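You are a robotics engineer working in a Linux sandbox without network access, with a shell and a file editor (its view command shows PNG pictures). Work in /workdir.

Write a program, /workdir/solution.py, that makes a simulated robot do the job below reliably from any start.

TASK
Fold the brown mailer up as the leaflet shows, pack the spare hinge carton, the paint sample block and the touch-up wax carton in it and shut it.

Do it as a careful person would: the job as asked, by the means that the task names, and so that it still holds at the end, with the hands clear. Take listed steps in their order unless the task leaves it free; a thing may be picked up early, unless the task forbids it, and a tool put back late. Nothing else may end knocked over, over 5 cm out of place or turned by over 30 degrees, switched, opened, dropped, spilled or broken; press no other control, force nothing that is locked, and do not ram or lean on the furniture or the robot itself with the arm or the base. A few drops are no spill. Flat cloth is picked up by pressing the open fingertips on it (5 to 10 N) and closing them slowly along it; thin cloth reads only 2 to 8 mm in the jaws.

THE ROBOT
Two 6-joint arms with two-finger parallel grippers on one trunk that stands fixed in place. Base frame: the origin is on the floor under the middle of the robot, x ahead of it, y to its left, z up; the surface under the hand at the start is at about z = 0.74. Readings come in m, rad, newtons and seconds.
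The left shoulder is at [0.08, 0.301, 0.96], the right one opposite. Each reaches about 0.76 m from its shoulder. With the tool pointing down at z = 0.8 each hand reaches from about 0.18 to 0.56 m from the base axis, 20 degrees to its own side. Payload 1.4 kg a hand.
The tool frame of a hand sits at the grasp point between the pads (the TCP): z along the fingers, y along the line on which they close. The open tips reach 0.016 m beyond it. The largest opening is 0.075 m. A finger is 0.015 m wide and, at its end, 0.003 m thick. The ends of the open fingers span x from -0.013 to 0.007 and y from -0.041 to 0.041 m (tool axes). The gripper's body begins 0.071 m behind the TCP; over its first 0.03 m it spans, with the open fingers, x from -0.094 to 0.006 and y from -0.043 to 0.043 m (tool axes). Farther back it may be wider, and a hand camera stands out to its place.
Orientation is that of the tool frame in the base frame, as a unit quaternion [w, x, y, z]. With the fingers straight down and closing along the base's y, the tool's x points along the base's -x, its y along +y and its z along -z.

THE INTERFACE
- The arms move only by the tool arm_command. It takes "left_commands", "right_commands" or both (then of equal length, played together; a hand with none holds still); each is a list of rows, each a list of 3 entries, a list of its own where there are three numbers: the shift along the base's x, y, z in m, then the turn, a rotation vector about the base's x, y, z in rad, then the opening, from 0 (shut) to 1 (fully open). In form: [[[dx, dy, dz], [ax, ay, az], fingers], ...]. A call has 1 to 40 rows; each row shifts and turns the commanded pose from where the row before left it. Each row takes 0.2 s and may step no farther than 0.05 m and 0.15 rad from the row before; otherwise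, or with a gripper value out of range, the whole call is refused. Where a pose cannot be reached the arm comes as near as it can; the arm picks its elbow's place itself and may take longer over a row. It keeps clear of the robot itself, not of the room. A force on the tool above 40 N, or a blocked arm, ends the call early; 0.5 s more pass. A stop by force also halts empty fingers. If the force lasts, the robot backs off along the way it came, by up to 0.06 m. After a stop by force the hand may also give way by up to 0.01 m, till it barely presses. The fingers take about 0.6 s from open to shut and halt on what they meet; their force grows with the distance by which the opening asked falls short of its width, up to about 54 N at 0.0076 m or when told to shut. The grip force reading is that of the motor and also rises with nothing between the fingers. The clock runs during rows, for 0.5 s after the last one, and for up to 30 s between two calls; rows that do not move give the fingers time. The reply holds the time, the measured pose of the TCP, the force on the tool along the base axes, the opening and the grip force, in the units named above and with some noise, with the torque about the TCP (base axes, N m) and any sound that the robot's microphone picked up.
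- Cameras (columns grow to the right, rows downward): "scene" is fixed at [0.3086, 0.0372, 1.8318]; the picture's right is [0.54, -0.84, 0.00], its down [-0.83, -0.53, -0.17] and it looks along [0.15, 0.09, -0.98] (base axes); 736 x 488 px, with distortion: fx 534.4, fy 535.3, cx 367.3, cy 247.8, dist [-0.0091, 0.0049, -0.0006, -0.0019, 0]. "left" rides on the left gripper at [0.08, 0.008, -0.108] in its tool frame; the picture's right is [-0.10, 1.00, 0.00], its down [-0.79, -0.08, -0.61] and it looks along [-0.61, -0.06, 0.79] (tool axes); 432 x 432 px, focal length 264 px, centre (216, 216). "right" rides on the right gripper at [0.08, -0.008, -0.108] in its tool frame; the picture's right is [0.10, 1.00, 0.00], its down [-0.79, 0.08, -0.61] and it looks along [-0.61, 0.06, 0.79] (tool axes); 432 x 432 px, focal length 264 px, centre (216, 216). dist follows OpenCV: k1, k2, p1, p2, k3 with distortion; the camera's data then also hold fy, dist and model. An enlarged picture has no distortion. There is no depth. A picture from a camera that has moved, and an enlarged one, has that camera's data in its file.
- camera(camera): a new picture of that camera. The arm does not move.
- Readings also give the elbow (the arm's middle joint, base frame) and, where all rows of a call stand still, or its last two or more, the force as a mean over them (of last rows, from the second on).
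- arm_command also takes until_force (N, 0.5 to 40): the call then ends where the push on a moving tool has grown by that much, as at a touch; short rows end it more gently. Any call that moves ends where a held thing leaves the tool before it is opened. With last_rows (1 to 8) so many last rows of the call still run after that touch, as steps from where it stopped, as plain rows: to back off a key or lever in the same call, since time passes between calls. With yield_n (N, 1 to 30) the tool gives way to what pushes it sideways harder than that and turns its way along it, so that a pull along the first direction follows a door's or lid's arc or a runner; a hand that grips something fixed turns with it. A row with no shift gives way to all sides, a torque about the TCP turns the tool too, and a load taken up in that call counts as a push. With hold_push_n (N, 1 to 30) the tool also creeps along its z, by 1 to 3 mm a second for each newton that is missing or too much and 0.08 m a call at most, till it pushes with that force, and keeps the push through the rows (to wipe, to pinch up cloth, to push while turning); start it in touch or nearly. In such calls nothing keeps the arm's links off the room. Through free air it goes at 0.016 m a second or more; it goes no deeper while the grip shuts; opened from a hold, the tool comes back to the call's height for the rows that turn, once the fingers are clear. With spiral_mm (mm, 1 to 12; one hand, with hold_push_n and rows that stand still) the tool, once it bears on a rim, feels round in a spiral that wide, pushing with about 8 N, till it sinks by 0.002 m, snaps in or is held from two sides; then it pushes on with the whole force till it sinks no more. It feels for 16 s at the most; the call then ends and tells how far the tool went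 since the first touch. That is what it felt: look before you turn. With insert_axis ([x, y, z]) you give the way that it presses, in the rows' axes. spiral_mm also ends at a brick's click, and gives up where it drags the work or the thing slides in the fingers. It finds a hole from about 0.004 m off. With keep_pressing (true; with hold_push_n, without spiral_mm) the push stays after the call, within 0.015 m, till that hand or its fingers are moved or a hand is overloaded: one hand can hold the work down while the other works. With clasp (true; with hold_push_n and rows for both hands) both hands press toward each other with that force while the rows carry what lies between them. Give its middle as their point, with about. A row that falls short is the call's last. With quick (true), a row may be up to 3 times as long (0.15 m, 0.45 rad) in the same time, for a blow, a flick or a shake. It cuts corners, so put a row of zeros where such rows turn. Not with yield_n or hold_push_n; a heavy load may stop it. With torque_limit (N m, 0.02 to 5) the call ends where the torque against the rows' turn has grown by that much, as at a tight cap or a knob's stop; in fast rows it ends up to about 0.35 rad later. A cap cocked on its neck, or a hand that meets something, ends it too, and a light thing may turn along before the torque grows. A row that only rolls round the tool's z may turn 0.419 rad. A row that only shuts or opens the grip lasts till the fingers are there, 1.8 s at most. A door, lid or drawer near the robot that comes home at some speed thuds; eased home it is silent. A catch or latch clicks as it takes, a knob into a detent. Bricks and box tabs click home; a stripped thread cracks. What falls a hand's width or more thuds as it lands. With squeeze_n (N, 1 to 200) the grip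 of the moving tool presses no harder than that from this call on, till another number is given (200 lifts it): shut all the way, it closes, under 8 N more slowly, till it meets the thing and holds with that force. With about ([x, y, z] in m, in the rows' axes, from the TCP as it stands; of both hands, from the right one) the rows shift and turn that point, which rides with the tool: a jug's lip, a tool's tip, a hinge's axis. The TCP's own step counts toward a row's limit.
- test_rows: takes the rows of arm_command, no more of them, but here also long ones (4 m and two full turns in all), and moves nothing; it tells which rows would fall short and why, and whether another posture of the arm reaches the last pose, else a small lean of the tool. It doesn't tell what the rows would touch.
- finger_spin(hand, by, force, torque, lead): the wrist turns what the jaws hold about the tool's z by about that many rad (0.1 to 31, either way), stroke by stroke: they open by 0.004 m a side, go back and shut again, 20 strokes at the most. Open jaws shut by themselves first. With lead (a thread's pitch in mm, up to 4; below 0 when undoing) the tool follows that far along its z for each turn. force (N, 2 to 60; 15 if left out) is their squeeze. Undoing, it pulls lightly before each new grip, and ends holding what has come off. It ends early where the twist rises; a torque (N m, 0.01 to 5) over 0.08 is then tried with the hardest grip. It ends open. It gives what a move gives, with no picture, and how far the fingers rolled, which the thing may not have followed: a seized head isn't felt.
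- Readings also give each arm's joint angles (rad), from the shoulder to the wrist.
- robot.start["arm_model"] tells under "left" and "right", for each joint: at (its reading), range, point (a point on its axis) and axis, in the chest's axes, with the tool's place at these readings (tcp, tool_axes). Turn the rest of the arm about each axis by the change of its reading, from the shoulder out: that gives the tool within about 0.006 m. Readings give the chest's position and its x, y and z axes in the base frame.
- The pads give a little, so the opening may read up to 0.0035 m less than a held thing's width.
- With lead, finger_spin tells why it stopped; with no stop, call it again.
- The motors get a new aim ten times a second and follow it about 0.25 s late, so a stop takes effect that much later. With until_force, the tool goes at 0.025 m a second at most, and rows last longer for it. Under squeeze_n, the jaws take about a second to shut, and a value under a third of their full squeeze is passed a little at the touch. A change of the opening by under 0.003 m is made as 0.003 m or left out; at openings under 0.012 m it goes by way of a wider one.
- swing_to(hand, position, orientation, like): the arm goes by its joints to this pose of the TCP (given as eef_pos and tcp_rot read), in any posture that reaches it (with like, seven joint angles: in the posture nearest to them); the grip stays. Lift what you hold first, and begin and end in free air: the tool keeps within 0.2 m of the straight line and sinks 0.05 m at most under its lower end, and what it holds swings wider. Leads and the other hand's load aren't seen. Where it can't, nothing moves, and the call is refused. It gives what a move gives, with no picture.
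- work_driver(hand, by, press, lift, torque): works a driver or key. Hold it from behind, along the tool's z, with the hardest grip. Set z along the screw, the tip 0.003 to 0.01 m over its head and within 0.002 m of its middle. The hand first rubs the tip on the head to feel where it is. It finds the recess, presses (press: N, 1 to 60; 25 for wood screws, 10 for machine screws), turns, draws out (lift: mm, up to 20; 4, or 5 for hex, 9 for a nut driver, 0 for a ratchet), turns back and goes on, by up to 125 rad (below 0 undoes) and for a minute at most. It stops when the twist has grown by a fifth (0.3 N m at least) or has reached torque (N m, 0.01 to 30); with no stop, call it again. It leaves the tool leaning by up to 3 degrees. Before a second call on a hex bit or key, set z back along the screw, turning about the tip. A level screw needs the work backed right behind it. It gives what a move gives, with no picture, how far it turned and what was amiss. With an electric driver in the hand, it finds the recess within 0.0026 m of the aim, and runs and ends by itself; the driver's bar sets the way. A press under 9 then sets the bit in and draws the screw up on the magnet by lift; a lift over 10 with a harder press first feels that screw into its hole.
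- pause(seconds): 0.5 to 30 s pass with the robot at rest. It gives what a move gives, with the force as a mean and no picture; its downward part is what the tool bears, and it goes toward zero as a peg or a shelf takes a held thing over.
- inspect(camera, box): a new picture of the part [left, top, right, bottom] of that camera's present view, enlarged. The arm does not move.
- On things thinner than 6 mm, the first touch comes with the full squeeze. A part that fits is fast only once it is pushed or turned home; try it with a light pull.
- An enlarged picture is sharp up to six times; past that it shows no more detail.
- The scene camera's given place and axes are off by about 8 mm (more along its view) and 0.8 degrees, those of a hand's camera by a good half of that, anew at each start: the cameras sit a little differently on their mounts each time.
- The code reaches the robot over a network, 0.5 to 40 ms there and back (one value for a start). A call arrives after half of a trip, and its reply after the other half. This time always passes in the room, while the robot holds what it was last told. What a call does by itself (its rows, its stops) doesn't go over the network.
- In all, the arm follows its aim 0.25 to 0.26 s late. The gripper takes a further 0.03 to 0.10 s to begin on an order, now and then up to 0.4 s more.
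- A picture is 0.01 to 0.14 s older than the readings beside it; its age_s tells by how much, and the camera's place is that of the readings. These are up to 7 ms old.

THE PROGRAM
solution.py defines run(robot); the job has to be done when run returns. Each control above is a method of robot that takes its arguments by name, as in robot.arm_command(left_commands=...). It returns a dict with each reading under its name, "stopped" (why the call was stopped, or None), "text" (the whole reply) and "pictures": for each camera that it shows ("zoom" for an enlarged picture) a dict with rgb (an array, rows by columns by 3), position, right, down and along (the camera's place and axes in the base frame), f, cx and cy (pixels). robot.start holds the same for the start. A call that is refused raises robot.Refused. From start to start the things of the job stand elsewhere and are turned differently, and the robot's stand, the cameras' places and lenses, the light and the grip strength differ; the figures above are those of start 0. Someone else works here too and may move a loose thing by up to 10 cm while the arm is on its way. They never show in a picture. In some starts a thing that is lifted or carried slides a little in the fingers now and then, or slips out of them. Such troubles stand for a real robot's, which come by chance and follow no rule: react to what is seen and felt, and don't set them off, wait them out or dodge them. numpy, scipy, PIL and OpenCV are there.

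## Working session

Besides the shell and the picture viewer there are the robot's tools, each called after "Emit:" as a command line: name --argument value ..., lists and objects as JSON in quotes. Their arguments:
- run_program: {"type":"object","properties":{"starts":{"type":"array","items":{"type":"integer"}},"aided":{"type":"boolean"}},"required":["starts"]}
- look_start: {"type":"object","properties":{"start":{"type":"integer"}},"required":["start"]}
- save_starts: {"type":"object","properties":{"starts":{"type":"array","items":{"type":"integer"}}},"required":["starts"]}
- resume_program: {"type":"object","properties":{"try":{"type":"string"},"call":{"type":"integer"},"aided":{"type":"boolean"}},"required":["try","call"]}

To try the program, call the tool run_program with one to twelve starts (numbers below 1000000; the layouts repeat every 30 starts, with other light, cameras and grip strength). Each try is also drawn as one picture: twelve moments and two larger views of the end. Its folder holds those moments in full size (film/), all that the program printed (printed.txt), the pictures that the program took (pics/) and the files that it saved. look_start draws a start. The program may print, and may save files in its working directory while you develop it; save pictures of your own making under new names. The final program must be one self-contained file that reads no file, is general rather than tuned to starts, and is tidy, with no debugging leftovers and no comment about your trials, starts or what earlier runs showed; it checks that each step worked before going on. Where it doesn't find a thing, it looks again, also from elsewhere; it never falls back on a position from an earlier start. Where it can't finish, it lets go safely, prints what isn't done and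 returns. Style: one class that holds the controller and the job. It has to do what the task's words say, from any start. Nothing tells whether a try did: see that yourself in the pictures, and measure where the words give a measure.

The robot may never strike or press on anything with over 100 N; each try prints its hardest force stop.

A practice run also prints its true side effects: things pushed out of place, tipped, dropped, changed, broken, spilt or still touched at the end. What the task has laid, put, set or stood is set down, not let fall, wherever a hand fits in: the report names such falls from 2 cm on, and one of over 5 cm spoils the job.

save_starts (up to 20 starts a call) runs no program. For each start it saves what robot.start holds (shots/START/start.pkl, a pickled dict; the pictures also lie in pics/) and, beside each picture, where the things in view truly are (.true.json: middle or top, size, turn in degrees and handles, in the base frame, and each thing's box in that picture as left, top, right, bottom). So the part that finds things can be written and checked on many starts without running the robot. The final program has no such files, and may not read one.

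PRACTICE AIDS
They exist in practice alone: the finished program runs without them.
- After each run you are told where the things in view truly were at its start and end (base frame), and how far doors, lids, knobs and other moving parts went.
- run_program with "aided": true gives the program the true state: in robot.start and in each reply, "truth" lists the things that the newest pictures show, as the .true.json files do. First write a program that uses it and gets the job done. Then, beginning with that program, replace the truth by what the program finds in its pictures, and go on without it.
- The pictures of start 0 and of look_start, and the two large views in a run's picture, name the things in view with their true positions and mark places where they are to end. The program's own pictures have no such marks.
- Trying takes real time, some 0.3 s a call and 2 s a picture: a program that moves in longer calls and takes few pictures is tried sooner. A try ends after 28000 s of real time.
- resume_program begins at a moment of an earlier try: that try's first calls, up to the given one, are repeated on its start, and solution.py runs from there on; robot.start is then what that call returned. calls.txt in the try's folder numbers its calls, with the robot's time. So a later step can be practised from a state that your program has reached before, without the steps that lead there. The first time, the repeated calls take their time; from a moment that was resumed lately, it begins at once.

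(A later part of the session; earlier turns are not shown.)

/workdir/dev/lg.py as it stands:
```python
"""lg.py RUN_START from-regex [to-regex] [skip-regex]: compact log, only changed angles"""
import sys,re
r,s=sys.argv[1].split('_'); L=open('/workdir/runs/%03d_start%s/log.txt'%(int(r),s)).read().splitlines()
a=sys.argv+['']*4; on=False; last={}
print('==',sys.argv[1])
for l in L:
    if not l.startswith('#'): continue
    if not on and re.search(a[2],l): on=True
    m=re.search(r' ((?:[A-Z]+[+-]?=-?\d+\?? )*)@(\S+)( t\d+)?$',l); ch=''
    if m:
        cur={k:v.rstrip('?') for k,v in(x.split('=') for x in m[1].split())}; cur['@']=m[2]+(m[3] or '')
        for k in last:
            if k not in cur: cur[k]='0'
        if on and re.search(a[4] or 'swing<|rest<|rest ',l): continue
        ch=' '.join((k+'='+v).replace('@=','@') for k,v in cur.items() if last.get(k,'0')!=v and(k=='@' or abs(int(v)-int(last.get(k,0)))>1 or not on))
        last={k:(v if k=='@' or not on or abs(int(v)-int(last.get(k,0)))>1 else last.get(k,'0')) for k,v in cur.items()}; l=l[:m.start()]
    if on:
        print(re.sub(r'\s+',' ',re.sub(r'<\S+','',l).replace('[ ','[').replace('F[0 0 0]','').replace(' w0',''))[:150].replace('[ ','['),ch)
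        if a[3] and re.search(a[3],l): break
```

Emit:
run_program --starts '[14,16,19,20,21,22,23,24,25,26]' --aided true

```text
start 14: the program ran to its end; ended at 1127 s after 655 calls; force stops 0; side effects: none; picture: runs/128_start14/film.png
truly, at the start (base frame, m): brown mailer middle [0.484, 0.06, 0.741], turned 41.0 degrees; spare hinge carton middle [0.25, 0.332, 0.75], turned -33.0 degrees; brown mailer inside top [0.481, 0.063, 0.743], turned 41.0 degrees; paint sample block middle [0.314, 0.427, 0.748], turned -17.0 degrees; touch-up wax carton middle [0.425, -0.241, 0.749], turned 65.0 degrees; brown mailer tuck flap middle [0.302, 0.267, 0.741], turned to -0.0 degrees (shut 90.0, open 0.0); brown mailer lid middle [0.361, 0.2, 0.741], turned to -0.0 degrees (shut 90.0, open 0.0); brown mailer right lid wing middle [0.448, 0.278, 0.741], turned to 0.0 degrees (shut 90.0, open 0.0); brown mailer left lid wing middle [0.273, 0.124, 0.741], turned to 0.0 degrees (shut 90.0, open 0.0); brown mailer back wall middle [0.422, 0.131, 0.741], turned to -0.0 degrees (shut 90.0, open 0.0); brown mailer right back ear middle [0.519, 0.214, 0.741], turned to 0.0 degrees (shut 90.0, open 0.0); brown mailer left back ear middle [0.327, 0.046, 0.741], turned to 0.0 degrees (shut 90.0, open 0.0); brown mailer right outer wall middle [0.586, 0.15, 0.741], turned to 0.0 degrees (shut 90.0, open 0.0); brown mailer right wall top middle [0.613, 0.173, 0.741], turned to 0.0 degrees (shut 90.0, open 0.0); brown mailer left inner wall middle [0.328, -0.076, 0.741], turned to 0.0 degrees (shut 90.0, open 0.0); brown mailer left outer wall middle [0.382, -0.03, 0.741], turned to 0.0 degrees (shut 90.0, open 0.0)
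truly, at the end (base frame, m): brown mailer middle [0.408, -0.019, 0.741], turned -91.0 degrees
truly, parts that move: brown mailer tuck flap turns from 90 (shut) to 0 (open) degrees: -0 at the start, -0 to 143.3 on the way, 88.6 at the end; brown mailer lid turns from 90 (shut) to 0 (open) degrees: -0 at the start, -43.7 to 91.1 on the way, 91 at the end; brown mailer right lid wing turns from 90 (shut) to 0 (open) degrees: 0 at the start, -4.8 to 172 on the way, 89.1 at the end; brown mailer left lid wing turns from 90 (shut) to 0 (open) degrees: 0 at the start, -0.3 to 172 on the way, 89.1 at the end; brown mailer back wall turns from 90 (shut) to 0 (open) degrees: -0 at the start, -0 to 149.2 on the way, 91.2 at the end; brown mailer right back ear turns from 90 (shut) to 0 (open) degrees: 0 at the start, -32.6 to 154.6 on the way, 89.6 at the end; brown mailer left back ear turns from 90 (shut) to 0 (open) degrees: 0 at the start, -32.6 to 159.8 on the way, 89.6 at the end; brown mailer right outer wall turns from 90 (shut) to 0 (open) degrees: 0 at the start, 0 to 90.4 on the way, 89.6 at the end
Trying to fold the flap: stopped in row 2 (right hand): the arm was blocked; the commanded pose is now the measured one
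The mailer is folded, packed and shut.

start 16: the program ran to its end; ended at 1483 s after 850 calls; force stops 0; side effects: none; picture: runs/128_start16/film.png
truly, at the start (base frame, m): brown mailer middle [0.429, -0.071, 0.741], turned 0.0 degrees; spare hinge carton middle [0.408, 0.501, 0.75], turned -63.0 degrees; brown mailer inside top [0.429, -0.067, 0.743], turned 0.0 degrees; paint sample block middle [0.252, 0.528, 0.748], turned -93.0 degrees; touch-up wax carton middle [0.399, -0.301, 0.749], turned 15.0 degrees; brown mailer left wall top middle [0.257, -0.071, 0.741], turned to 0.0 degrees (shut 90.0, open 0.0); brown mailer left outer wall middle [0.293, -0.071, 0.741], turned to 0.0 degrees (shut 90.0, open 0.0); brown mailer left inner wall middle [0.222, -0.071, 0.741], turned to 0.0 degrees (shut 90.0, open 0.0); brown mailer left back ear middle [0.301, 0.021, 0.741], turned to 0.0 degrees (shut 90.0, open 0.0); brown mailer left front ear middle [0.302, -0.164, 0.741], turned to -0.0 degrees (shut 90.0, open 0.0); brown mailer back wall middle [0.429, 0.023, 0.741], turned to -0.0 degrees (shut 90.0, open 0.0); brown mailer left lid wing middle [0.312, 0.116, 0.741], turned to 0.0 degrees (shut 90.0, open 0.0); brown mailer front wall middle [0.429, -0.165, 0.741], turned to 0.0 degrees (shut 90.0, open 0.0); brown mailer lid middle [0.429, 0.115, 0.741], turned to -0.0 degrees (shut 90.0, open 0.0); brown mailer right outer wall middle [0.565, -0.071, 0.741], turned to 0.0 degrees (shut 90.0, open 0.0); brown mailer right back ear middle [0.556, 0.022, 0.741], turned to 0.0 degrees (shut 90.0, open 0.0)
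truly, at the end (base frame, m): brown mailer middle [0.402, 0.023, 0.741], turned -88.0 degrees; spare hinge carton middle [0.405, -0.038, 0.753], turned -178.0 degrees; brown mailer inside top [0.406, 0.023, 0.743], turned -88.0 degrees; paint sample block middle [0.406, 0.076, 0.751], turned -178.0 degrees; touch-up wax carton middle [0.405, 0.021, 0.752], turned 1.0 degrees; brown mailer right wall top middle [0.406, -0.077, 0.806], turned to 92.6 degrees (shut 90.0, open 0.0); brown mailer left wall top middle [0.398, 0.123, 0.806], turned to 94.7 degrees (shut 90.0, open 0.0); brown mailer right lid wing middle [0.4, -0.07, 0.803], turned to 89.1 degrees (shut 90.0, open 0.0); brown mailer right front ear middle [0.371, -0.079, 0.773], turned to 89.5 degrees (shut 90.0, open 0.0); brown mailer left lid wing middle [0.393, 0.114, 0.803], turned to 91.1 degrees (shut 90.0, open 0.0); brown mailer right outer wall middle [0.406, -0.081, 0.774], turned to 89.6 degrees (shut 90.0, open 0.0); brown mailer left outer wall middle [0.397, 0.126, 0.774], turned to 89.6 degrees (shut 90.0, open 0.0); brown mailer right inner wall middle [0.405, -0.073, 0.774], turned to 86.7 degrees (shut 90.0, open 0.0); brown mailer left inner wall middle [0.398, 0.119, 0.774], turned to 84.7 degrees (shut 90.0, open 0.0); brown mailer tuck flap middle [0.346, 0.021, 0.816], turned to 102.9 degrees (shut 90.0, open 0.0); brown mailer lid middle [0.405, 0.023, 0.826], turned to 70.1 degrees (shut 90.0, open 0.0)
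truly, parts that move: brown mailer left wall top turns from 90 (shut) to 0 (open) degrees: 0 at the start, 0 to 99.6 on the way, 94.7 at the end; brown mailer left outer wall turns from 90 (shut) to 0 (open) degrees: 0 at the start, 0 to 90.4 on the way, 89.6 at the end; brown mailer left inner wall turns from 90 (shut) to 0 (open) degrees: 0 at the start, 0 to 100.2 on the way, 84.7 at the end; brown mailer left back ear turns from 90 (shut) to 0 (open) degrees: 0 at the start, -37.6 to 153.1 on the way, 89.6 at the end; brown mailer left front ear turns from 90 (shut) to 0 (open) degrees: -0 at the start, -55.2 to 172 on the way, 89.5 at the end; brown mailer back wall turns from 90 (shut) to 0 (open) degrees: -0 at the start, -0 to 150.6 on the way, 91.2 at the end; brown mailer left lid wing turns from 90 (shut) to 0 (open) degrees: 0 at the start, -0.2 to 172 on the way, 91.1 at the end; brown mailer front wall turns from 90 (shut) to 0 (open) degrees: 0 at the start, 0 to 155.8 on the way, 89.4 at the end
Trying to shut the lid: the right hand is blocked
Setback at shutting the lid: could not shut the lid
Setback at shutting the lid: could not shut the lid
Setback at shutting the lid: could not shut the lid
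Not done: shutting the lid

start 19: the program ran to its end; ended at 1358 s after 769 calls; force stops 0; side effects: spares on the floor; picture: runs/128_start19/film.png
truly, at the start (base frame, m): brown mailer middle [0.417, 0.03, 0.741], turned -180.0 degrees; spare hinge carton middle [0.28, 0.446, 0.75], turned -152.0 degrees; brown mailer inside top [0.417, 0.026, 0.743], turned -180.0 degrees; paint sample block middle [0.461, 0.246, 0.748], turned 114.0 degrees; touch-up wax carton middle [0.318, -0.354, 0.749], turned -107.0 degrees; brown mailer right back ear middle [0.29, -0.063, 0.741], turned to 0.0 degrees (shut 90.0, open 0.0); brown mailer right lid wing middle [0.301, -0.158, 0.741], turned to 0.0 degrees (shut 90.0, open 0.0); brown mailer back wall middle [0.418, -0.065, 0.741], turned to -0.0 degrees (shut 90.0, open 0.0); brown mailer right outer wall middle [0.281, 0.029, 0.741], turned to -0.0 degrees (shut 90.0, open 0.0); brown mailer lid middle [0.418, -0.157, 0.741], turned to -0.0 degrees (shut 90.0, open 0.0); brown mailer right wall top middle [0.245, 0.029, 0.741], turned to 0.0 degrees (shut 90.0, open 0.0); brown mailer right front ear middle [0.29, 0.122, 0.741], turned to -0.0 degrees (shut 90.0, open 0.0); brown mailer front wall middle [0.417, 0.123, 0.741], turned to 0.0 degrees (shut 90.0, open 0.0); brown mailer right inner wall middle [0.21, 0.029, 0.741], turned to 0.0 degrees (shut 90.0, open 0.0); brown mailer tuck flap middle [0.418, -0.246, 0.741], turned to -0.0 degrees (shut 90.0, open 0.0); brown mailer left back ear middle [0.545, -0.063, 0.741], turned to 0.0 degrees (shut 90.0, open 0.0)
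truly, at the end (base frame, m): 
truly, parts that move: brown mailer right back ear turns from 90 (shut) to 0 (open) degrees: 0 at the start, -39.4 to 159.2 on the way, 89.5 at the end; brown mailer right lid wing turns from 90 (shut) to 0 (open) degrees: 0 at the start, -2.8 to 172 on the way, 81.6 at the end; brown mailer back wall turns from 90 (shut) to 0 (open) degrees: -0 at the start, -0 to 150.9 on the way, 88.9 at the end; brown mailer right outer wall turns from 90 (shut) to 0 (open) degrees: -0 at the start, -0 to 90.4 on the way, 89.6 at the end; brown mailer lid turns from 90 (shut) to 0 (open) degrees: -0 at the start, -49.2 to 37.2 on the way, -10.6 at the end; brown mailer right wall top turns from 90 (shut) to 0 (open) degrees: 0 at the start, -0.2 to 99.1 on the way, 93.7 at the end; brown mailer right front ear turns from 90 (shut) to 0 (open) degrees: -0 at the start, -71 to 172 on the way, 89.6 at the end; brown mailer front wall turns from 90 (shut) to 0 (open) degrees: 0 at the start, 0 to 160.4 on the way, 90.8 at the end
Trying to shut the lid: the right hand is blocked
Trying to fold the left wing: the mailer is not seen
Trying to shut the lid: the mailer is not seen
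Setback at shutting the lid: the mailer is not seen
Setback at shutting the lid: the mailer is not seen
Setback at shutting the lid: the mailer is not seen
Not done: shutting the lid

start 20: the program ran to its end; ended at 1215 s after 652 calls; force stops 0; side effects: none; picture: runs/128_start20/film.png
truly, at the start (base frame, m): brown mailer middle [0.464, -0.071, 0.741], turned -176.0 degrees; spare hinge carton middle [0.432, 0.256, 0.75], turned -89.0 degrees; brown mailer inside top [0.464, -0.075, 0.743], turned -176.0 degrees; paint sample block middle [0.476, 0.442, 0.748], turned -30.0 degrees; touch-up wax carton middle [0.361, -0.44, 0.749], turned -158.0 degrees; brown mailer right wall top middle [0.293, -0.084, 0.741], turned to 0.0 degrees (shut 90.0, open 0.0); brown mailer right outer wall middle [0.328, -0.082, 0.741], turned to -0.0 degrees (shut 90.0, open 0.0); brown mailer right inner wall middle [0.257, -0.087, 0.741], turned to 0.0 degrees (shut 90.0, open 0.0); brown mailer right back ear middle [0.344, -0.173, 0.741], turned to 0.0 degrees (shut 90.0, open 0.0); brown mailer right front ear middle [0.33, 0.011, 0.741], turned to -0.0 degrees (shut 90.0, open 0.0); brown mailer right lid wing middle [0.363, -0.267, 0.741], turned to 0.0 degrees (shut 90.0, open 0.0); brown mailer back wall middle [0.471, -0.165, 0.741], turned to -0.0 degrees (shut 90.0, open 0.0); brown mailer front wall middle [0.457, 0.023, 0.741], turned to 0.0 degrees (shut 90.0, open 0.0); brown mailer lid middle [0.479, -0.257, 0.741], turned to -0.0 degrees (shut 90.0, open 0.0); brown mailer left back ear middle [0.598, -0.153, 0.741], turned to 0.0 degrees (shut 90.0, open 0.0); brown mailer left outer wall middle [0.599, -0.06, 0.741], turned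 to 0.0 degrees (shut 90.0, open 0.0)
truly, at the end (base frame, m): brown mailer middle [0.416, -0.014, 0.741], turned -93.0 degrees
truly, parts that move: brown mailer right wall top turns from 90 (shut) to 0 (open) degrees: 0 at the start, 0 to 99.3 on the way, 92.9 at the end; brown mailer right outer wall turns from 90 (shut) to 0 (open) degrees: -0 at the start, -0 to 90.4 on the way, 89.6 at the end; brown mailer right inner wall turns from 90 (shut) to 0 (open) degrees: 0 at the start, 0 to 114.2 on the way, 86.5 at the end; brown mailer right back ear turns from 90 (shut) to 0 (open) degrees: 0 at the start, -42.9 to 161.6 on the way, 89.6 at the end; brown mailer right front ear turns from 90 (shut) to 0 (open) degrees: -0 at the start, -72.3 to 172 on the way, 89.5 at the end; brown mailer right lid wing turns from 90 (shut) to 0 (open) degrees: 0 at the start, -1.4 to 172 on the way, 89.5 at the end; brown mailer back wall turns from 90 (shut) to 0 (open) degrees: -0 at the start, -0 to 151.7 on the way, 91.2 at the end; brown mailer front wall turns from 90 (shut) to 0 (open) degrees: 0 at the start, 0 to 161 on the way, 89.2 at the end
The mailer is folded, packed and shut.

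start 21: the program ran to its end; ended at 1123 s after 647 calls; force stops 0; side effects: none; picture: runs/128_start21/film.png
truly, at the start (base frame, m): brown mailer middle [0.491, -0.213, 0.741], turned 14.0 degrees; spare hinge carton middle [0.506, 0.259, 0.75], turned -16.0 degrees; brown mailer inside top [0.49, -0.209, 0.743], turned 14.0 degrees; paint sample block middle [0.623, 0.167, 0.748], turned 157.0 degrees; touch-up wax carton middle [0.491, -0.405, 0.749], turned 15.0 degrees; brown mailer left wall top middle [0.324, -0.254, 0.741], turned to -0.0 degrees (shut 90.0, open 0.0); brown mailer left inner wall middle [0.29, -0.262, 0.741], turned to -0.0 degrees (shut 90.0, open 0.0); brown mailer left outer wall middle [0.359, -0.245, 0.741], turned to -0.0 degrees (shut 90.0, open 0.0); brown mailer left back ear middle [0.346, -0.153, 0.741], turned to 0.0 degrees (shut 90.0, open 0.0); brown mailer left front ear middle [0.389, -0.333, 0.741], turned to -0.0 degrees (shut 90.0, open 0.0); brown mailer left lid wing middle [0.334, -0.058, 0.741], turned to 0.0 degrees (shut 90.0, open 0.0); brown mailer back wall middle [0.469, -0.121, 0.741], turned to -0.0 degrees (shut 90.0, open 0.0); brown mailer front wall middle [0.514, -0.304, 0.741], turned to 0.0 degrees (shut 90.0, open 0.0); brown mailer lid middle [0.447, -0.032, 0.741], turned to -0.0 degrees (shut 90.0, open 0.0); brown mailer tuck flap middle [0.426, 0.054, 0.741], turned to -0.0 degrees (shut 90.0, open 0.0); brown mailer right back ear middle [0.593, -0.093, 0.741], turned to 0.0 degrees (shut 90.0, open 0.0)
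truly, at the end (base frame, m): brown mailer middle [0.407, 0.006, 0.741], turned -91.0 degrees
truly, parts that move: brown mailer left wall top turns from 90 (shut) to 0 (open) degrees: -0 at the start, -0 to 99.5 on the way, 93 at the end; brown mailer left inner wall turns from 90 (shut) to 0 (open) degrees: -0 at the start, -0 to 101.1 on the way, 86.3 at the end; brown mailer left outer wall turns from 90 (shut) to 0 (open) degrees: -0 at the start, -0 to 90.4 on the way, 89.6 at the end; brown mailer left back ear turns from 90 (shut) to 0 (open) degrees: 0 at the start, -57.4 to 156.9 on the way, 89.6 at the end; brown mailer left front ear turns from 90 (shut) to 0 (open) degrees: -0 at the start, -40.6 to 172 on the way, 89.5 at the end; brown mailer left lid wing turns from 90 (shut) to 0 (open) degrees: 0 at the start, -2.6 to 172 on the way, 89.1 at the end; brown mailer back wall turns from 90 (shut) to 0 (open) degrees: -0 at the start, -0 to 155.9 on the way, 91.2 at the end; brown mailer front wall turns from 90 (shut) to 0 (open) degrees: 0 at the start, 0 to 151.8 on the way, 89.2 at the end
The mailer is folded, packed and shut.

start 22: the program ran to its end; ended at 1185 s after 660 calls; force stops 0; side effects: none; picture: runs/128_start22/film.png
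truly, at the start (base frame, m): brown mailer middle [0.382, -0.098, 0.741], turned -137.0 degrees; spare hinge carton middle [0.495, 0.198, 0.75], turned -37.0 degrees; brown mailer inside top [0.385, -0.101, 0.743], turned -137.0 degrees; paint sample block middle [0.326, 0.18, 0.748], turned -84.0 degrees; touch-up wax carton middle [0.396, -0.482, 0.749], turned -120.0 degrees; brown mailer right back ear middle [0.352, -0.252, 0.741], turned to 0.0 degrees (shut 90.0, open 0.0); brown mailer right outer wall middle [0.283, -0.19, 0.741], turned to 0.0 degrees (shut 90.0, open 0.0); brown mailer right wall top middle [0.256, -0.214, 0.741], turned to 0.0 degrees (shut 90.0, open 0.0); brown mailer right inner wall middle [0.23, -0.238, 0.741], turned to 0.0 degrees (shut 90.0, open 0.0); brown mailer back wall middle [0.446, -0.167, 0.741], turned to -0.0 degrees (shut 90.0, open 0.0); brown mailer right lid wing middle [0.424, -0.314, 0.741], turned to 0.0 degrees (shut 90.0, open 0.0); brown mailer right front ear middle [0.226, -0.116, 0.741], turned to -0.0 degrees (shut 90.0, open 0.0); brown mailer lid middle [0.509, -0.234, 0.741], turned to -0.0 degrees (shut 90.0, open 0.0); brown mailer front wall middle [0.319, -0.029, 0.741], turned to 0.0 degrees (shut 90.0, open 0.0); brown mailer left front ear middle [0.413, 0.057, 0.741], turned to -0.0 degrees (shut 90.0, open 0.0); brown mailer left back ear middle [0.539, -0.079, 0.741], turned to 0.0 degrees (shut 90.0, open 0.0)
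truly, at the end (base frame, m): brown mailer middle [0.416, 0.012, 0.741], turned -89.0 degrees
truly, parts that move: brown mailer right back ear turns from 90 (shut) to 0 (open) degrees: 0 at the start, -56.3 to 165.1 on the way, 89.5 at the end; brown mailer right outer wall turns from 90 (shut) to 0 (open) degrees: 0 at the start, 0 to 90.4 on the way, 89.6 at the end; brown mailer right wall top turns from 90 (shut) to 0 (open) degrees: 0 at the start, 0 to 99.3 on the way, 93.1 at the end; brown mailer right inner wall turns from 90 (shut) to 0 (open) degrees: 0 at the start, 0 to 103.1 on the way, 86.3 at the end; brown mailer back wall turns from 90 (shut) to 0 (open) degrees: -0 at the start, -0 to 155.4 on the way, 91.2 at the end; brown mailer right lid wing turns from 90 (shut) to 0 (open) degrees: 0 at the start, -1.7 to 172 on the way, 90.1 at the end; brown mailer right front ear turns from 90 (shut) to 0 (open) degrees: -0 at the start, -21.5 to 172 on the way, 89.5 at the end; brown mailer lid turns from 90 (shut) to 0 (open) degrees: -0 at the start, -52 to 91.1 on the way, 91 at the end
The mailer is folded, packed and shut.

start 23: the program ran to its end; ended at 1196 s after 665 calls; force stops 0; side effects: none; picture: runs/128_start23/film.png
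truly, at the start (base frame, m): brown mailer middle [0.458, 0.014, 0.741], turned -130.0 degrees; spare hinge carton middle [0.676, 0.288, 0.75], turned 179.0 degrees; brown mailer inside top [0.461, 0.011, 0.743], turned -130.0 degrees; paint sample block middle [0.42, 0.397, 0.748], turned -123.0 degrees; touch-up wax carton middle [0.382, -0.337, 0.749], turned 119.0 degrees; brown mailer right wall top middle [0.347, -0.117, 0.741], turned to 0.0 degrees (shut 90.0, open 0.0); brown mailer right outer wall middle [0.37, -0.09, 0.741], turned to 0.0 degrees (shut 90.0, open 0.0); brown mailer right inner wall middle [0.324, -0.144, 0.741], turned to 0.0 degrees (shut 90.0, open 0.0); brown mailer right front ear middle [0.305, -0.024, 0.741], turned to -0.0 degrees (shut 90.0, open 0.0); brown mailer right back ear middle [0.446, -0.143, 0.741], turned to 0.0 degrees (shut 90.0, open 0.0); brown mailer left front ear middle [0.469, 0.171, 0.741], turned to -0.0 degrees (shut 90.0, open 0.0); brown mailer front wall middle [0.386, 0.074, 0.741], turned to 0.0 degrees (shut 90.0, open 0.0); brown mailer back wall middle [0.53, -0.047, 0.741], turned to -0.0 degrees (shut 90.0, open 0.0); brown mailer right lid wing middle [0.526, -0.196, 0.741], turned to 0.0 degrees (shut 90.0, open 0.0); brown mailer left outer wall middle [0.546, 0.118, 0.741], turned to 0.0 degrees (shut 90.0, open 0.0); brown mailer left wall top middle [0.569, 0.145, 0.741], turned to 0.0 degrees (shut 90.0, open 0.0)
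truly, at the end (base frame, m): brown mailer middle [0.41, -0.01, 0.741], turned -92.0 degrees
truly, parts that move: brown mailer right wall top turns from 90 (shut) to 0 (open) degrees: 0 at the start, -0.1 to 99.5 on the way, 93 at the end; brown mailer right outer wall turns from 90 (shut) to 0 (open) degrees: 0 at the start, 0 to 90.4 on the way, 89.6 at the end; brown mailer right inner wall turns from 90 (shut) to 0 (open) degrees: 0 at the start, 0 to 104.2 on the way, 86.3 at the end; brown mailer right front ear turns from 90 (shut) to 0 (open) degrees: -0 at the start, -71.6 to 172 on the way, 89.5 at the end; brown mailer right back ear turns from 90 (shut) to 0 (open) degrees: 0 at the start, -35.9 to 156.4 on the way, 89.6 at the end; brown mailer left front ear turns from 90 (shut) to 0 (open) degrees: -0 at the start, -71.6 to 172 on the way, 89.5 at the end; brown mailer front wall turns from 90 (shut) to 0 (open) degrees: 0 at the start, 0 to 160.5 on the way, 89.2 at the end; brown mailer back wall turns from 90 (shut) to 0 (open) degrees: -0 at the start, -0 to 150.1 on the way, 91.2 at the end
The mailer is folded, packed and shut.

start 24: the program ran to its end; ended at 1274 s after 698 calls; force stops 0; side effects: none; picture: runs/128_start24/film.png
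truly, at the start (base frame, m): brown mailer middle [0.389, -0.137, 0.741], turned -168.0 degrees; spare hinge carton middle [0.477, 0.121, 0.75], turned -101.0 degrees; brown mailer inside top [0.39, -0.141, 0.743], turned -168.0 degrees; paint sample block middle [0.228, 0.178, 0.748], turned -112.0 degrees; touch-up wax carton middle [0.264, -0.502, 0.749], turned -165.0 degrees; brown mailer right back ear middle [0.285, -0.255, 0.741], turned to 0.0 degrees (shut 90.0, open 0.0); brown mailer right lid wing middle [0.316, -0.345, 0.741], turned to 0.0 degrees (shut 90.0, open 0.0); brown mailer right outer wall middle [0.256, -0.167, 0.741], turned to 0.0 degrees (shut 90.0, open 0.0); brown mailer back wall middle [0.409, -0.229, 0.741], turned to -0.0 degrees (shut 90.0, open 0.0); brown mailer right wall top middle [0.221, -0.174, 0.741], turned to 0.0 degrees (shut 90.0, open 0.0); brown mailer right inner wall middle [0.187, -0.182, 0.741], turned to 0.0 degrees (shut 90.0, open 0.0); brown mailer lid middle [0.429, -0.32, 0.741], turned to -0.0 degrees (shut 90.0, open 0.0); brown mailer right front ear middle [0.245, -0.074, 0.741], turned to -0.0 degrees (shut 90.0, open 0.0); brown mailer front wall middle [0.369, -0.046, 0.741], turned to 0.0 degrees (shut 90.0, open 0.0); brown mailer tuck flap middle [0.448, -0.406, 0.741], turned to -0.0 degrees (shut 90.0, open 0.0); brown mailer left back ear middle [0.533, -0.201, 0.741], turned to 0.0 degrees (shut 90.0, open 0.0)
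truly, at the end (base frame, m): brown mailer middle [0.412, -0.005, 0.741], turned -92.0 degrees
truly, parts that move: brown mailer right back ear turns from 90 (shut) to 0 (open) degrees: 0 at the start, -47.2 to 156.5 on the way, 89.6 at the end; brown mailer right lid wing turns from 90 (shut) to 0 (open) degrees: 0 at the start, -2.1 to 170.3 on the way, 89.1 at the end; brown mailer right outer wall turns from 90 (shut) to 0 (open) degrees: 0 at the start, 0 to 90.4 on the way, 89.6 at the end; brown mailer back wall turns from 90 (shut) to 0 (open) degrees: -0 at the start, -0 to 153.1 on the way, 91.2 at the end; brown mailer right wall top turns from 90 (shut) to 0 (open) degrees: 0 at the start, 0 to 99.4 on the way, 92.9 at the end; brown mailer right inner wall turns from 90 (shut) to 0 (open) degrees: 0 at the start, 0 to 111.1 on the way, 86.5 at the end; brown mailer lid turns from 90 (shut) to 0 (open) degrees: -0 at the start, -50.5 to 91.1 on the way, 91 at the end; brown mailer right front ear turns from 90 (shut) to 0 (open) degrees: -0 at the start, -23.4 to 172 on the way, 89.5 at the end
The mailer is folded, packed and shut.

start 25: the program ran to its end; ended at 1148 s after 653 calls; force stops 0; side effects: none; picture: runs/128_start25/film.png
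truly, at the start (base frame, m): brown mailer middle [0.402, 0.055, 0.741], turned -87.0 degrees; spare hinge carton middle [0.614, 0.53, 0.75], turned 166.0 degrees; brown mailer inside top [0.406, 0.055, 0.743], turned -87.0 degrees; paint sample block middle [0.511, 0.341, 0.748], turned -29.0 degrees; touch-up wax carton middle [0.369, -0.301, 0.749], turned 36.0 degrees; brown mailer right inner wall middle [0.412, -0.152, 0.741], turned to 0.0 degrees (shut 90.0, open 0.0); brown mailer right wall top middle [0.41, -0.116, 0.741], turned to 0.0 degrees (shut 90.0, open 0.0); brown mailer left inner wall middle [0.392, 0.262, 0.741], turned to 0.0 degrees (shut 90.0, open 0.0); brown mailer right outer wall middle [0.408, -0.081, 0.741], turned to 0.0 degrees (shut 90.0, open 0.0); brown mailer right front ear middle [0.315, -0.076, 0.741], turned to -0.0 degrees (shut 90.0, open 0.0); brown mailer left wall top middle [0.394, 0.227, 0.741], turned to 0.0 degrees (shut 90.0, open 0.0); brown mailer right back ear middle [0.5, -0.068, 0.741], turned to 0.0 degrees (shut 90.0, open 0.0)
truly, at the end (base frame, m): brown mailer middle [0.423, 0.007, 0.741], turned -88.0 degrees
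truly, parts that move: brown mailer right inner wall turns from 90 (shut) to 0 (open) degrees: 0 at the start, 0 to 104.3 on the way, 86.2 at the end; brown mailer right wall top turns from 90 (shut) to 0 (open) degrees: 0 at the start, 0 to 99.1 on the way, 93.2 at the end; brown mailer left inner wall turns from 90 (shut) to 0 (open) degrees: 0 at the start, 0 to 108.6 on the way, 86.5 at the end; brown mailer right outer wall turns from 90 (shut) to 0 (open) degrees: 0 at the start, 0 to 90.4 on the way, 89.6 at the end; brown mailer right front ear turns from 90 (shut) to 0 (open) degrees: -0 at the start, -55.2 to 172 on the way, 89.5 at the end; brown mailer left wall top turns from 90 (shut) to 0 (open) degrees: 0 at the start, 0 to 99.4 on the way, 92.9 at the end; brown mailer right back ear turns from 90 (shut) to 0 (open) degrees: 0 at the start, -55.9 to 164.8 on the way, 89.6 at the end; brown mailer left outer wall turns from 90 (shut) to 0 (open) degrees: 0 at the start, 0 to 90.4 on the way, 89.6 at the end
The mailer is folded, packed and shut.

start 26: the program ran to its end; ended at 2036 s after 1213 calls; force stops 0; side effects: none; picture: runs/128_start26/film.png
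truly, at the start (base frame, m): brown mailer middle [0.423, 0.04, 0.741], turned 160.0 degrees; spare hinge carton middle [0.319, 0.393, 0.75], turned 172.0 degrees; brown mailer inside top [0.422, 0.036, 0.743], turned 160.0 degrees; paint sample block middle [0.379, 0.258, 0.748], turned 124.0 degrees; touch-up wax carton middle [0.325, -0.328, 0.749], turned 47.0 degrees; brown mailer right back ear middle [0.272, -0.005, 0.741], turned to 0.0 degrees (shut 90.0, open 0.0); brown mailer right lid wing middle [0.25, -0.097, 0.741], turned to 0.0 degrees (shut 90.0, open 0.0); brown mailer right front ear middle [0.334, 0.17, 0.741], turned to -0.0 degrees (shut 90.0, open 0.0); brown mailer right outer wall middle [0.295, 0.085, 0.741], turned to 0.0 degrees (shut 90.0, open 0.0); brown mailer right wall top middle [0.261, 0.098, 0.741], turned to 0.0 degrees (shut 90.0, open 0.0); brown mailer back wall middle [0.391, -0.049, 0.741], turned to -0.0 degrees (shut 90.0, open 0.0); brown mailer right inner wall middle [0.228, 0.109, 0.741], turned to 0.0 degrees (shut 90.0, open 0.0); brown mailer lid middle [0.36, -0.136, 0.741], turned to -0.0 degrees (shut 90.0, open 0.0); brown mailer front wall middle [0.455, 0.128, 0.741], turned to 0.0 degrees (shut 90.0, open 0.0); brown mailer tuck flap middle [0.33, -0.219, 0.741], turned to -0.0 degrees (shut 90.0, open 0.0); brown mailer left lid wing middle [0.469, -0.176, 0.741], turned to 0.0 degrees (shut 90.0, open 0.0)
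truly, at the end (base frame, m): brown mailer middle [0.402, 0.03, 0.742], turned -101.0 degrees; spare hinge carton middle [0.377, -0.031, 0.753], turned 171.0 degrees; brown mailer inside top [0.406, 0.029, 0.743], turned -101.0 degrees; paint sample block middle [0.425, 0.076, 0.751], turned 163.0 degrees; touch-up wax carton middle [0.385, 0.029, 0.752], turned -15.0 degrees; brown mailer left lid wing middle [0.422, 0.118, 0.835], turned to 92.6 degrees (shut 90.0, open 0.0); brown mailer right lid wing middle [0.386, -0.061, 0.835], turned to 89.3 degrees (shut 90.0, open 0.0); brown mailer left wall top middle [0.421, 0.128, 0.806], turned to 95.0 degrees (shut 90.0, open 0.0); brown mailer right wall top middle [0.383, -0.069, 0.806], turned to 92.3 degrees (shut 90.0, open 0.0); brown mailer left front ear middle [0.388, 0.134, 0.773], turned to 89.5 degrees (shut 90.0, open 0.0); brown mailer left outer wall middle [0.422, 0.131, 0.774], turned to 89.6 degrees (shut 90.0, open 0.0); brown mailer right outer wall middle [0.382, -0.072, 0.774], turned to 89.6 degrees (shut 90.0, open 0.0); brown mailer left inner wall middle [0.421, 0.124, 0.774], turned to 84.9 degrees (shut 90.0, open 0.0); brown mailer right inner wall middle [0.384, -0.065, 0.774], turned to 87.1 degrees (shut 90.0, open 0.0); brown mailer tuck flap middle [0.366, 0.037, 0.872], turned to 101.0 degrees (shut 90.0, open 0.0); brown mailer lid middle [0.422, 0.026, 0.851], turned to 41.5 degrees (shut 90.0, open 0.0)
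truly, parts that move: brown mailer right back ear turns from 90 (shut) to 0 (open) degrees: 0 at the start, -34.1 to 158.2 on the way, 89.6 at the end; brown mailer right lid wing turns from 90 (shut) to 0 (open) degrees: 0 at the start, -2.3 to 172 on the way, 89.3 at the end; brown mailer right front ear turns from 90 (shut) to 0 (open) degrees: -0 at the start, -74 to 172 on the way, 89.5 at the end; brown mailer right outer wall turns from 90 (shut) to 0 (open) degrees: 0 at the start, 0 to 90.5 on the way, 89.6 at the end; brown mailer right wall top turns from 90 (shut) to 0 (open) degrees: 0 at the start, -0.2 to 99.1 on the way, 92.3 at the end; brown mailer back wall turns from 90 (shut) to 0 (open) degrees: -0 at the start, -0 to 149.6 on the way, 90.6 at the end; brown mailer right inner wall turns from 90 (shut) to 0 (open) degrees: 0 at the start, 0 to 102.6 on the way, 87.1 at the end; brown mailer lid turns from 90 (shut) to 0 (open) degrees: -0 at the start, -54.1 to 81.7 on the way, 41.5 at the end
Trying to shut the lid: the right hand is blocked
Trying to open the lid again: the right hand is blocked
Trying to shut the lid: could not open the lid again
Setback at shutting the lid: could not shut the lid
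Trying to open the lid again: the right hand is blocked
Trying to open the lid again: the right hand is blocked
Trying to shut the lid: could not open the lid again
Setback at shutting the lid: could not shut the lid
Trying to open the lid again: the right hand is blocked
Trying to shut the lid: could not open the lid again
Trying to open the lid again: the right hand is blocked
Trying to shut the lid: could not open the lid again
Setback at shutting the lid: could not shut the lid
Not done: shutting the lid
```

```bash
cd /workdir; python3 dev/sum.py 128 | sed -E 's/#[0-9]+ LOOK[0-9]+ sl s[0-9]+ [-0-9,/.]+ TF:1[0-9]+\(1[0-9]+\) ; //; s/send<move<move<//g; s/ FE-=90 BE-=90//; s/O-=90 T-=9[34] I-=8[67] FE\+=90 BE\+=90 //; s/O\+=90 T\+=9[34] I\+=8[67] //' | cut -c1-900
```

```text
== 128_start14
SQUARED 88.1 86.1 [87.8 86.8] ; #587 STOP stopped in row 2 (right hand): the arm was blocked; the commanded pose is now the measured one [0.52 -1.401] ; #588 STOP stopped in row 2 (right hand): the arm was blocked; the commanded pose is now the measured one [0.52 -1.403] ; #589 STOP stopped in row 2 (right hand): the arm was blocked; the commanded pose is now the measured one [0.52 -1.405] ; #589 TROUBLE fold the flap stopped in row 2 (right hand): the arm was blocked; the commanded pose is now the m track<crease_flap<<lambda> ; #655 END FW=89 BW=91 L=91 TF=89 W-=89 W+=89 @408,-19/-91
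  again: {'set the spare hinge carton aside': 2, 'lay the blank straight': 3}  [33 83] (([57, 5]), 0)  [-78 -28] (([-53, 1]), -1)  [-6 20] (([5, 2]), 1)
== 128_start16
SQUARED 87.9 86.4 [87.1 86.8] ; #575 TROUBLE shut the lid the right hand is blocked track<lower_lid<shut track<lower_lid<shut ; #619 LOOK34 sl s182 -1,0/-0.4 BW:87(90) ; #626 LOOK35 sl s166 0,0/-0.6 BW:87(90) ; #677 LOOK37 sl s127 0,0/0.2 BW:87(91) TF:117(141) ; #711 LOOK39 slr s225 -1,0/-0.2 W-:99(91) ; #712 SETBACK Traceback (most recent call last): last): ; #727 LOOK40 slr s216 -1,0/-0.3 W-:100(91) ; #742 LOOK41 slr s226 -1,0/-0.2 W-:99(91) ; #758 LOOK42 slr s221 -1,0/-0.0 W-:100(91) ; #774 LOOK43 slr s217 -1,0/-0.0 W-:100(91) ; #775 SETBACK Traceback (most recent call last): last): ; #790 LOOK44 slr s228 -1,0/0.0 W-:100(91) ; #805 LOOK45 slr s224 -1,0/0.2 W-:99(91) ; #850 END FW=89 BW=91 L=70 TF=103 W-=91 O-=90 T-=95 I-=85 FE+=90 BE+=90 W+=89 @402,23/-88
  again: {'turn the mailer': 5, 'fold the left wing': 2, 'shut the lid': 9}  [27 76] (([53, 4]), 0)  [-80 -31] (([-56, 7]), 1)  [-14 12] (([-4, 4]), 1)
== 128_start19
SQUARED 87.9 86.0 [87.7 86.7] ; #668 TROUBLE shut the lid the right hand is blocked track<lower_lid<shut track<lower_lid<shut ; #693 TROUBLE fold the left wing the mailer is not seen look<look<attempt<attempt<ensure<face_mailer<held<wing look<look<attempt<attempt<ensure<face_mailer<held<wing ; #709 TROUBLE shut the lid the mailer is not seen look<look<attempt<attempt<ensure<fold_lid<f<shut look<look<attempt<attempt<ensure<fold_lid<f<shut ; #725 SETBACK ^^^^^^^^^^^^^ ^^^^^^^^^^^^^ ; #769 END FW=91 BW=89 L=-11 TF=54 W-=78 O-=90 T-=94 I-=85 FE+=90 BE+=90 W+=82 @143,-667/136
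  again: {'set the spare hinge carton aside': 3, 'lay the blank straight': 8, 'turn the mailer': 3, 'fold the left wing': 2, 'shut the lid': 2}  [30 78] (([55, 3]), 0)  [-78 -30] (([-54, 3]), -1)  [-14 12] (([1, 3]), 0)
== 128_start20
SQUARED 87.9 87.6 [87.7 88.1] ; #652 END FW=89 BW=91 L=91 TF=89 W-=89 W+=90 @416,-14/-93
  again: {'lay the blank straight': 8}  [30 79] (([54, 1]), 2)  [-77 -26] (([-52, 3]), -1)  [-11 13] (([3, 3]), 0)
== 128_start21
SQUARED 88.0 86.2 [87.5 86.6] ; #647 END FW=89 BW=91 L=91 TF=89 W-=89 W+=89 @407,6/-91
  again: {'lay the blank straight': 2}  [31 79] (([54, 2]), -1)  [-77 -27] (([-54, 6]), -1)  [-6 19] (([2, 5]), 0)
== 128_start22
SQUARED 87.8 88.3 [87.5 88.8] ; #660 END FW=89 BW=91 L=91 TF=89 W-=89 W+=90 @416,12/-89
  again: {'lay the blank straight': 5}  [31 81] (([54, 0]), 0)  [-77 -28] (([-54, 2]), -1)  [-12 13] (([2, 6]), 0)
== 128_start23
SQUARED 88.1 87.4 [88.1 87.5] ; #665 END FW=89 BW=91 L=91 TF=89 W-=89 W+=89 @410,-10/-92
  again: {'lay the blank straight': 5}  [29 77] (([54, 4]), 0)  [-75 -26] (([-51, 3]), -1)  [-13 13] (([1, 1]), -1)
== 128_start24
#263 LOOK17 slr s206 1,0/-0.3 BE+:-10(-22) ; SQUARED 87.5 86.0 [87.5 86.7] ; #698 END FW=89 BW=91 L=91 TF=89 W-=89 W+=89 @412,-5/-92
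  again: {'set the paint sample block aside': 2, 'lay the blank straight': 9}  [31 81] (([55, 3]), 0)  [-77 -27] (([-53, 2]), -2)  [-9 17] (([6, 0]), 0)
== 128_start25
SQUARED 88.2 86.6 [87.9 86.9] ; #653 END FW=89 BW=91 L=91 TF=89 W-=89 W+=90 @423,7/-88
  again: {'lay the blank straight': 3}  [26 75] (([51, 3]), 0)  [-78 -28] (([-53, -1]), -2)  [-13 12] (([-3, 3]), 0)
== 128_start26
SQUARED 88.1 85.9 [87.8 86.1] ; #646 TROUBLE shut the lid the right hand is blocked track<lower_lid<shut track<lower_lid<shut ; #762 TROUBLE open the lid again the right hand is blocked track<open_lid<<lambda> track<open_lid<<lambda> ; #777 LOOK46 slr s239 1,0/-0.9 W-:102(93) ; #778 TROUBLE shut the lid could not open the lid again ensure<shut ensure<shut ; #793 LOOK47 slr s258 1,0/-0.8 W-:106(93) ; #794 SETBACK Traceback (most recent call last): last): ; #809 LOOK48 slr s261 1,0/-0.9 W-:106(93) ; #826 TROUBLE open the lid again the right hand is blocked track<open_lid<<lambda> track<open_lid<<lambda> ; #881 LOOK51 sl s121 1,1/-0.2 BW:88(91) TF:117(143) ; #906 TROUBLE open the lid again the right hand is blocked track<open_lid<<lambda> track<open_lid<<lambda> ; #922 TROUBLE shut the lid could not open the lid again ensure<shut ensure<shut ; #1005 LOOK57 sl s124 1,0/-0.6 BW:87(91) TF:114(
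  again: {'lay the blank straight': 7, 'turn the mailer': 7, 'fold the left wing': 2, 'shut the lid': 9, 'open the lid again': 7}  [30 81] (([54, 0]), 1)  [-76 -27] (([-52, 1]), 0)  [-8 18] (([3, 4]), 0)
```

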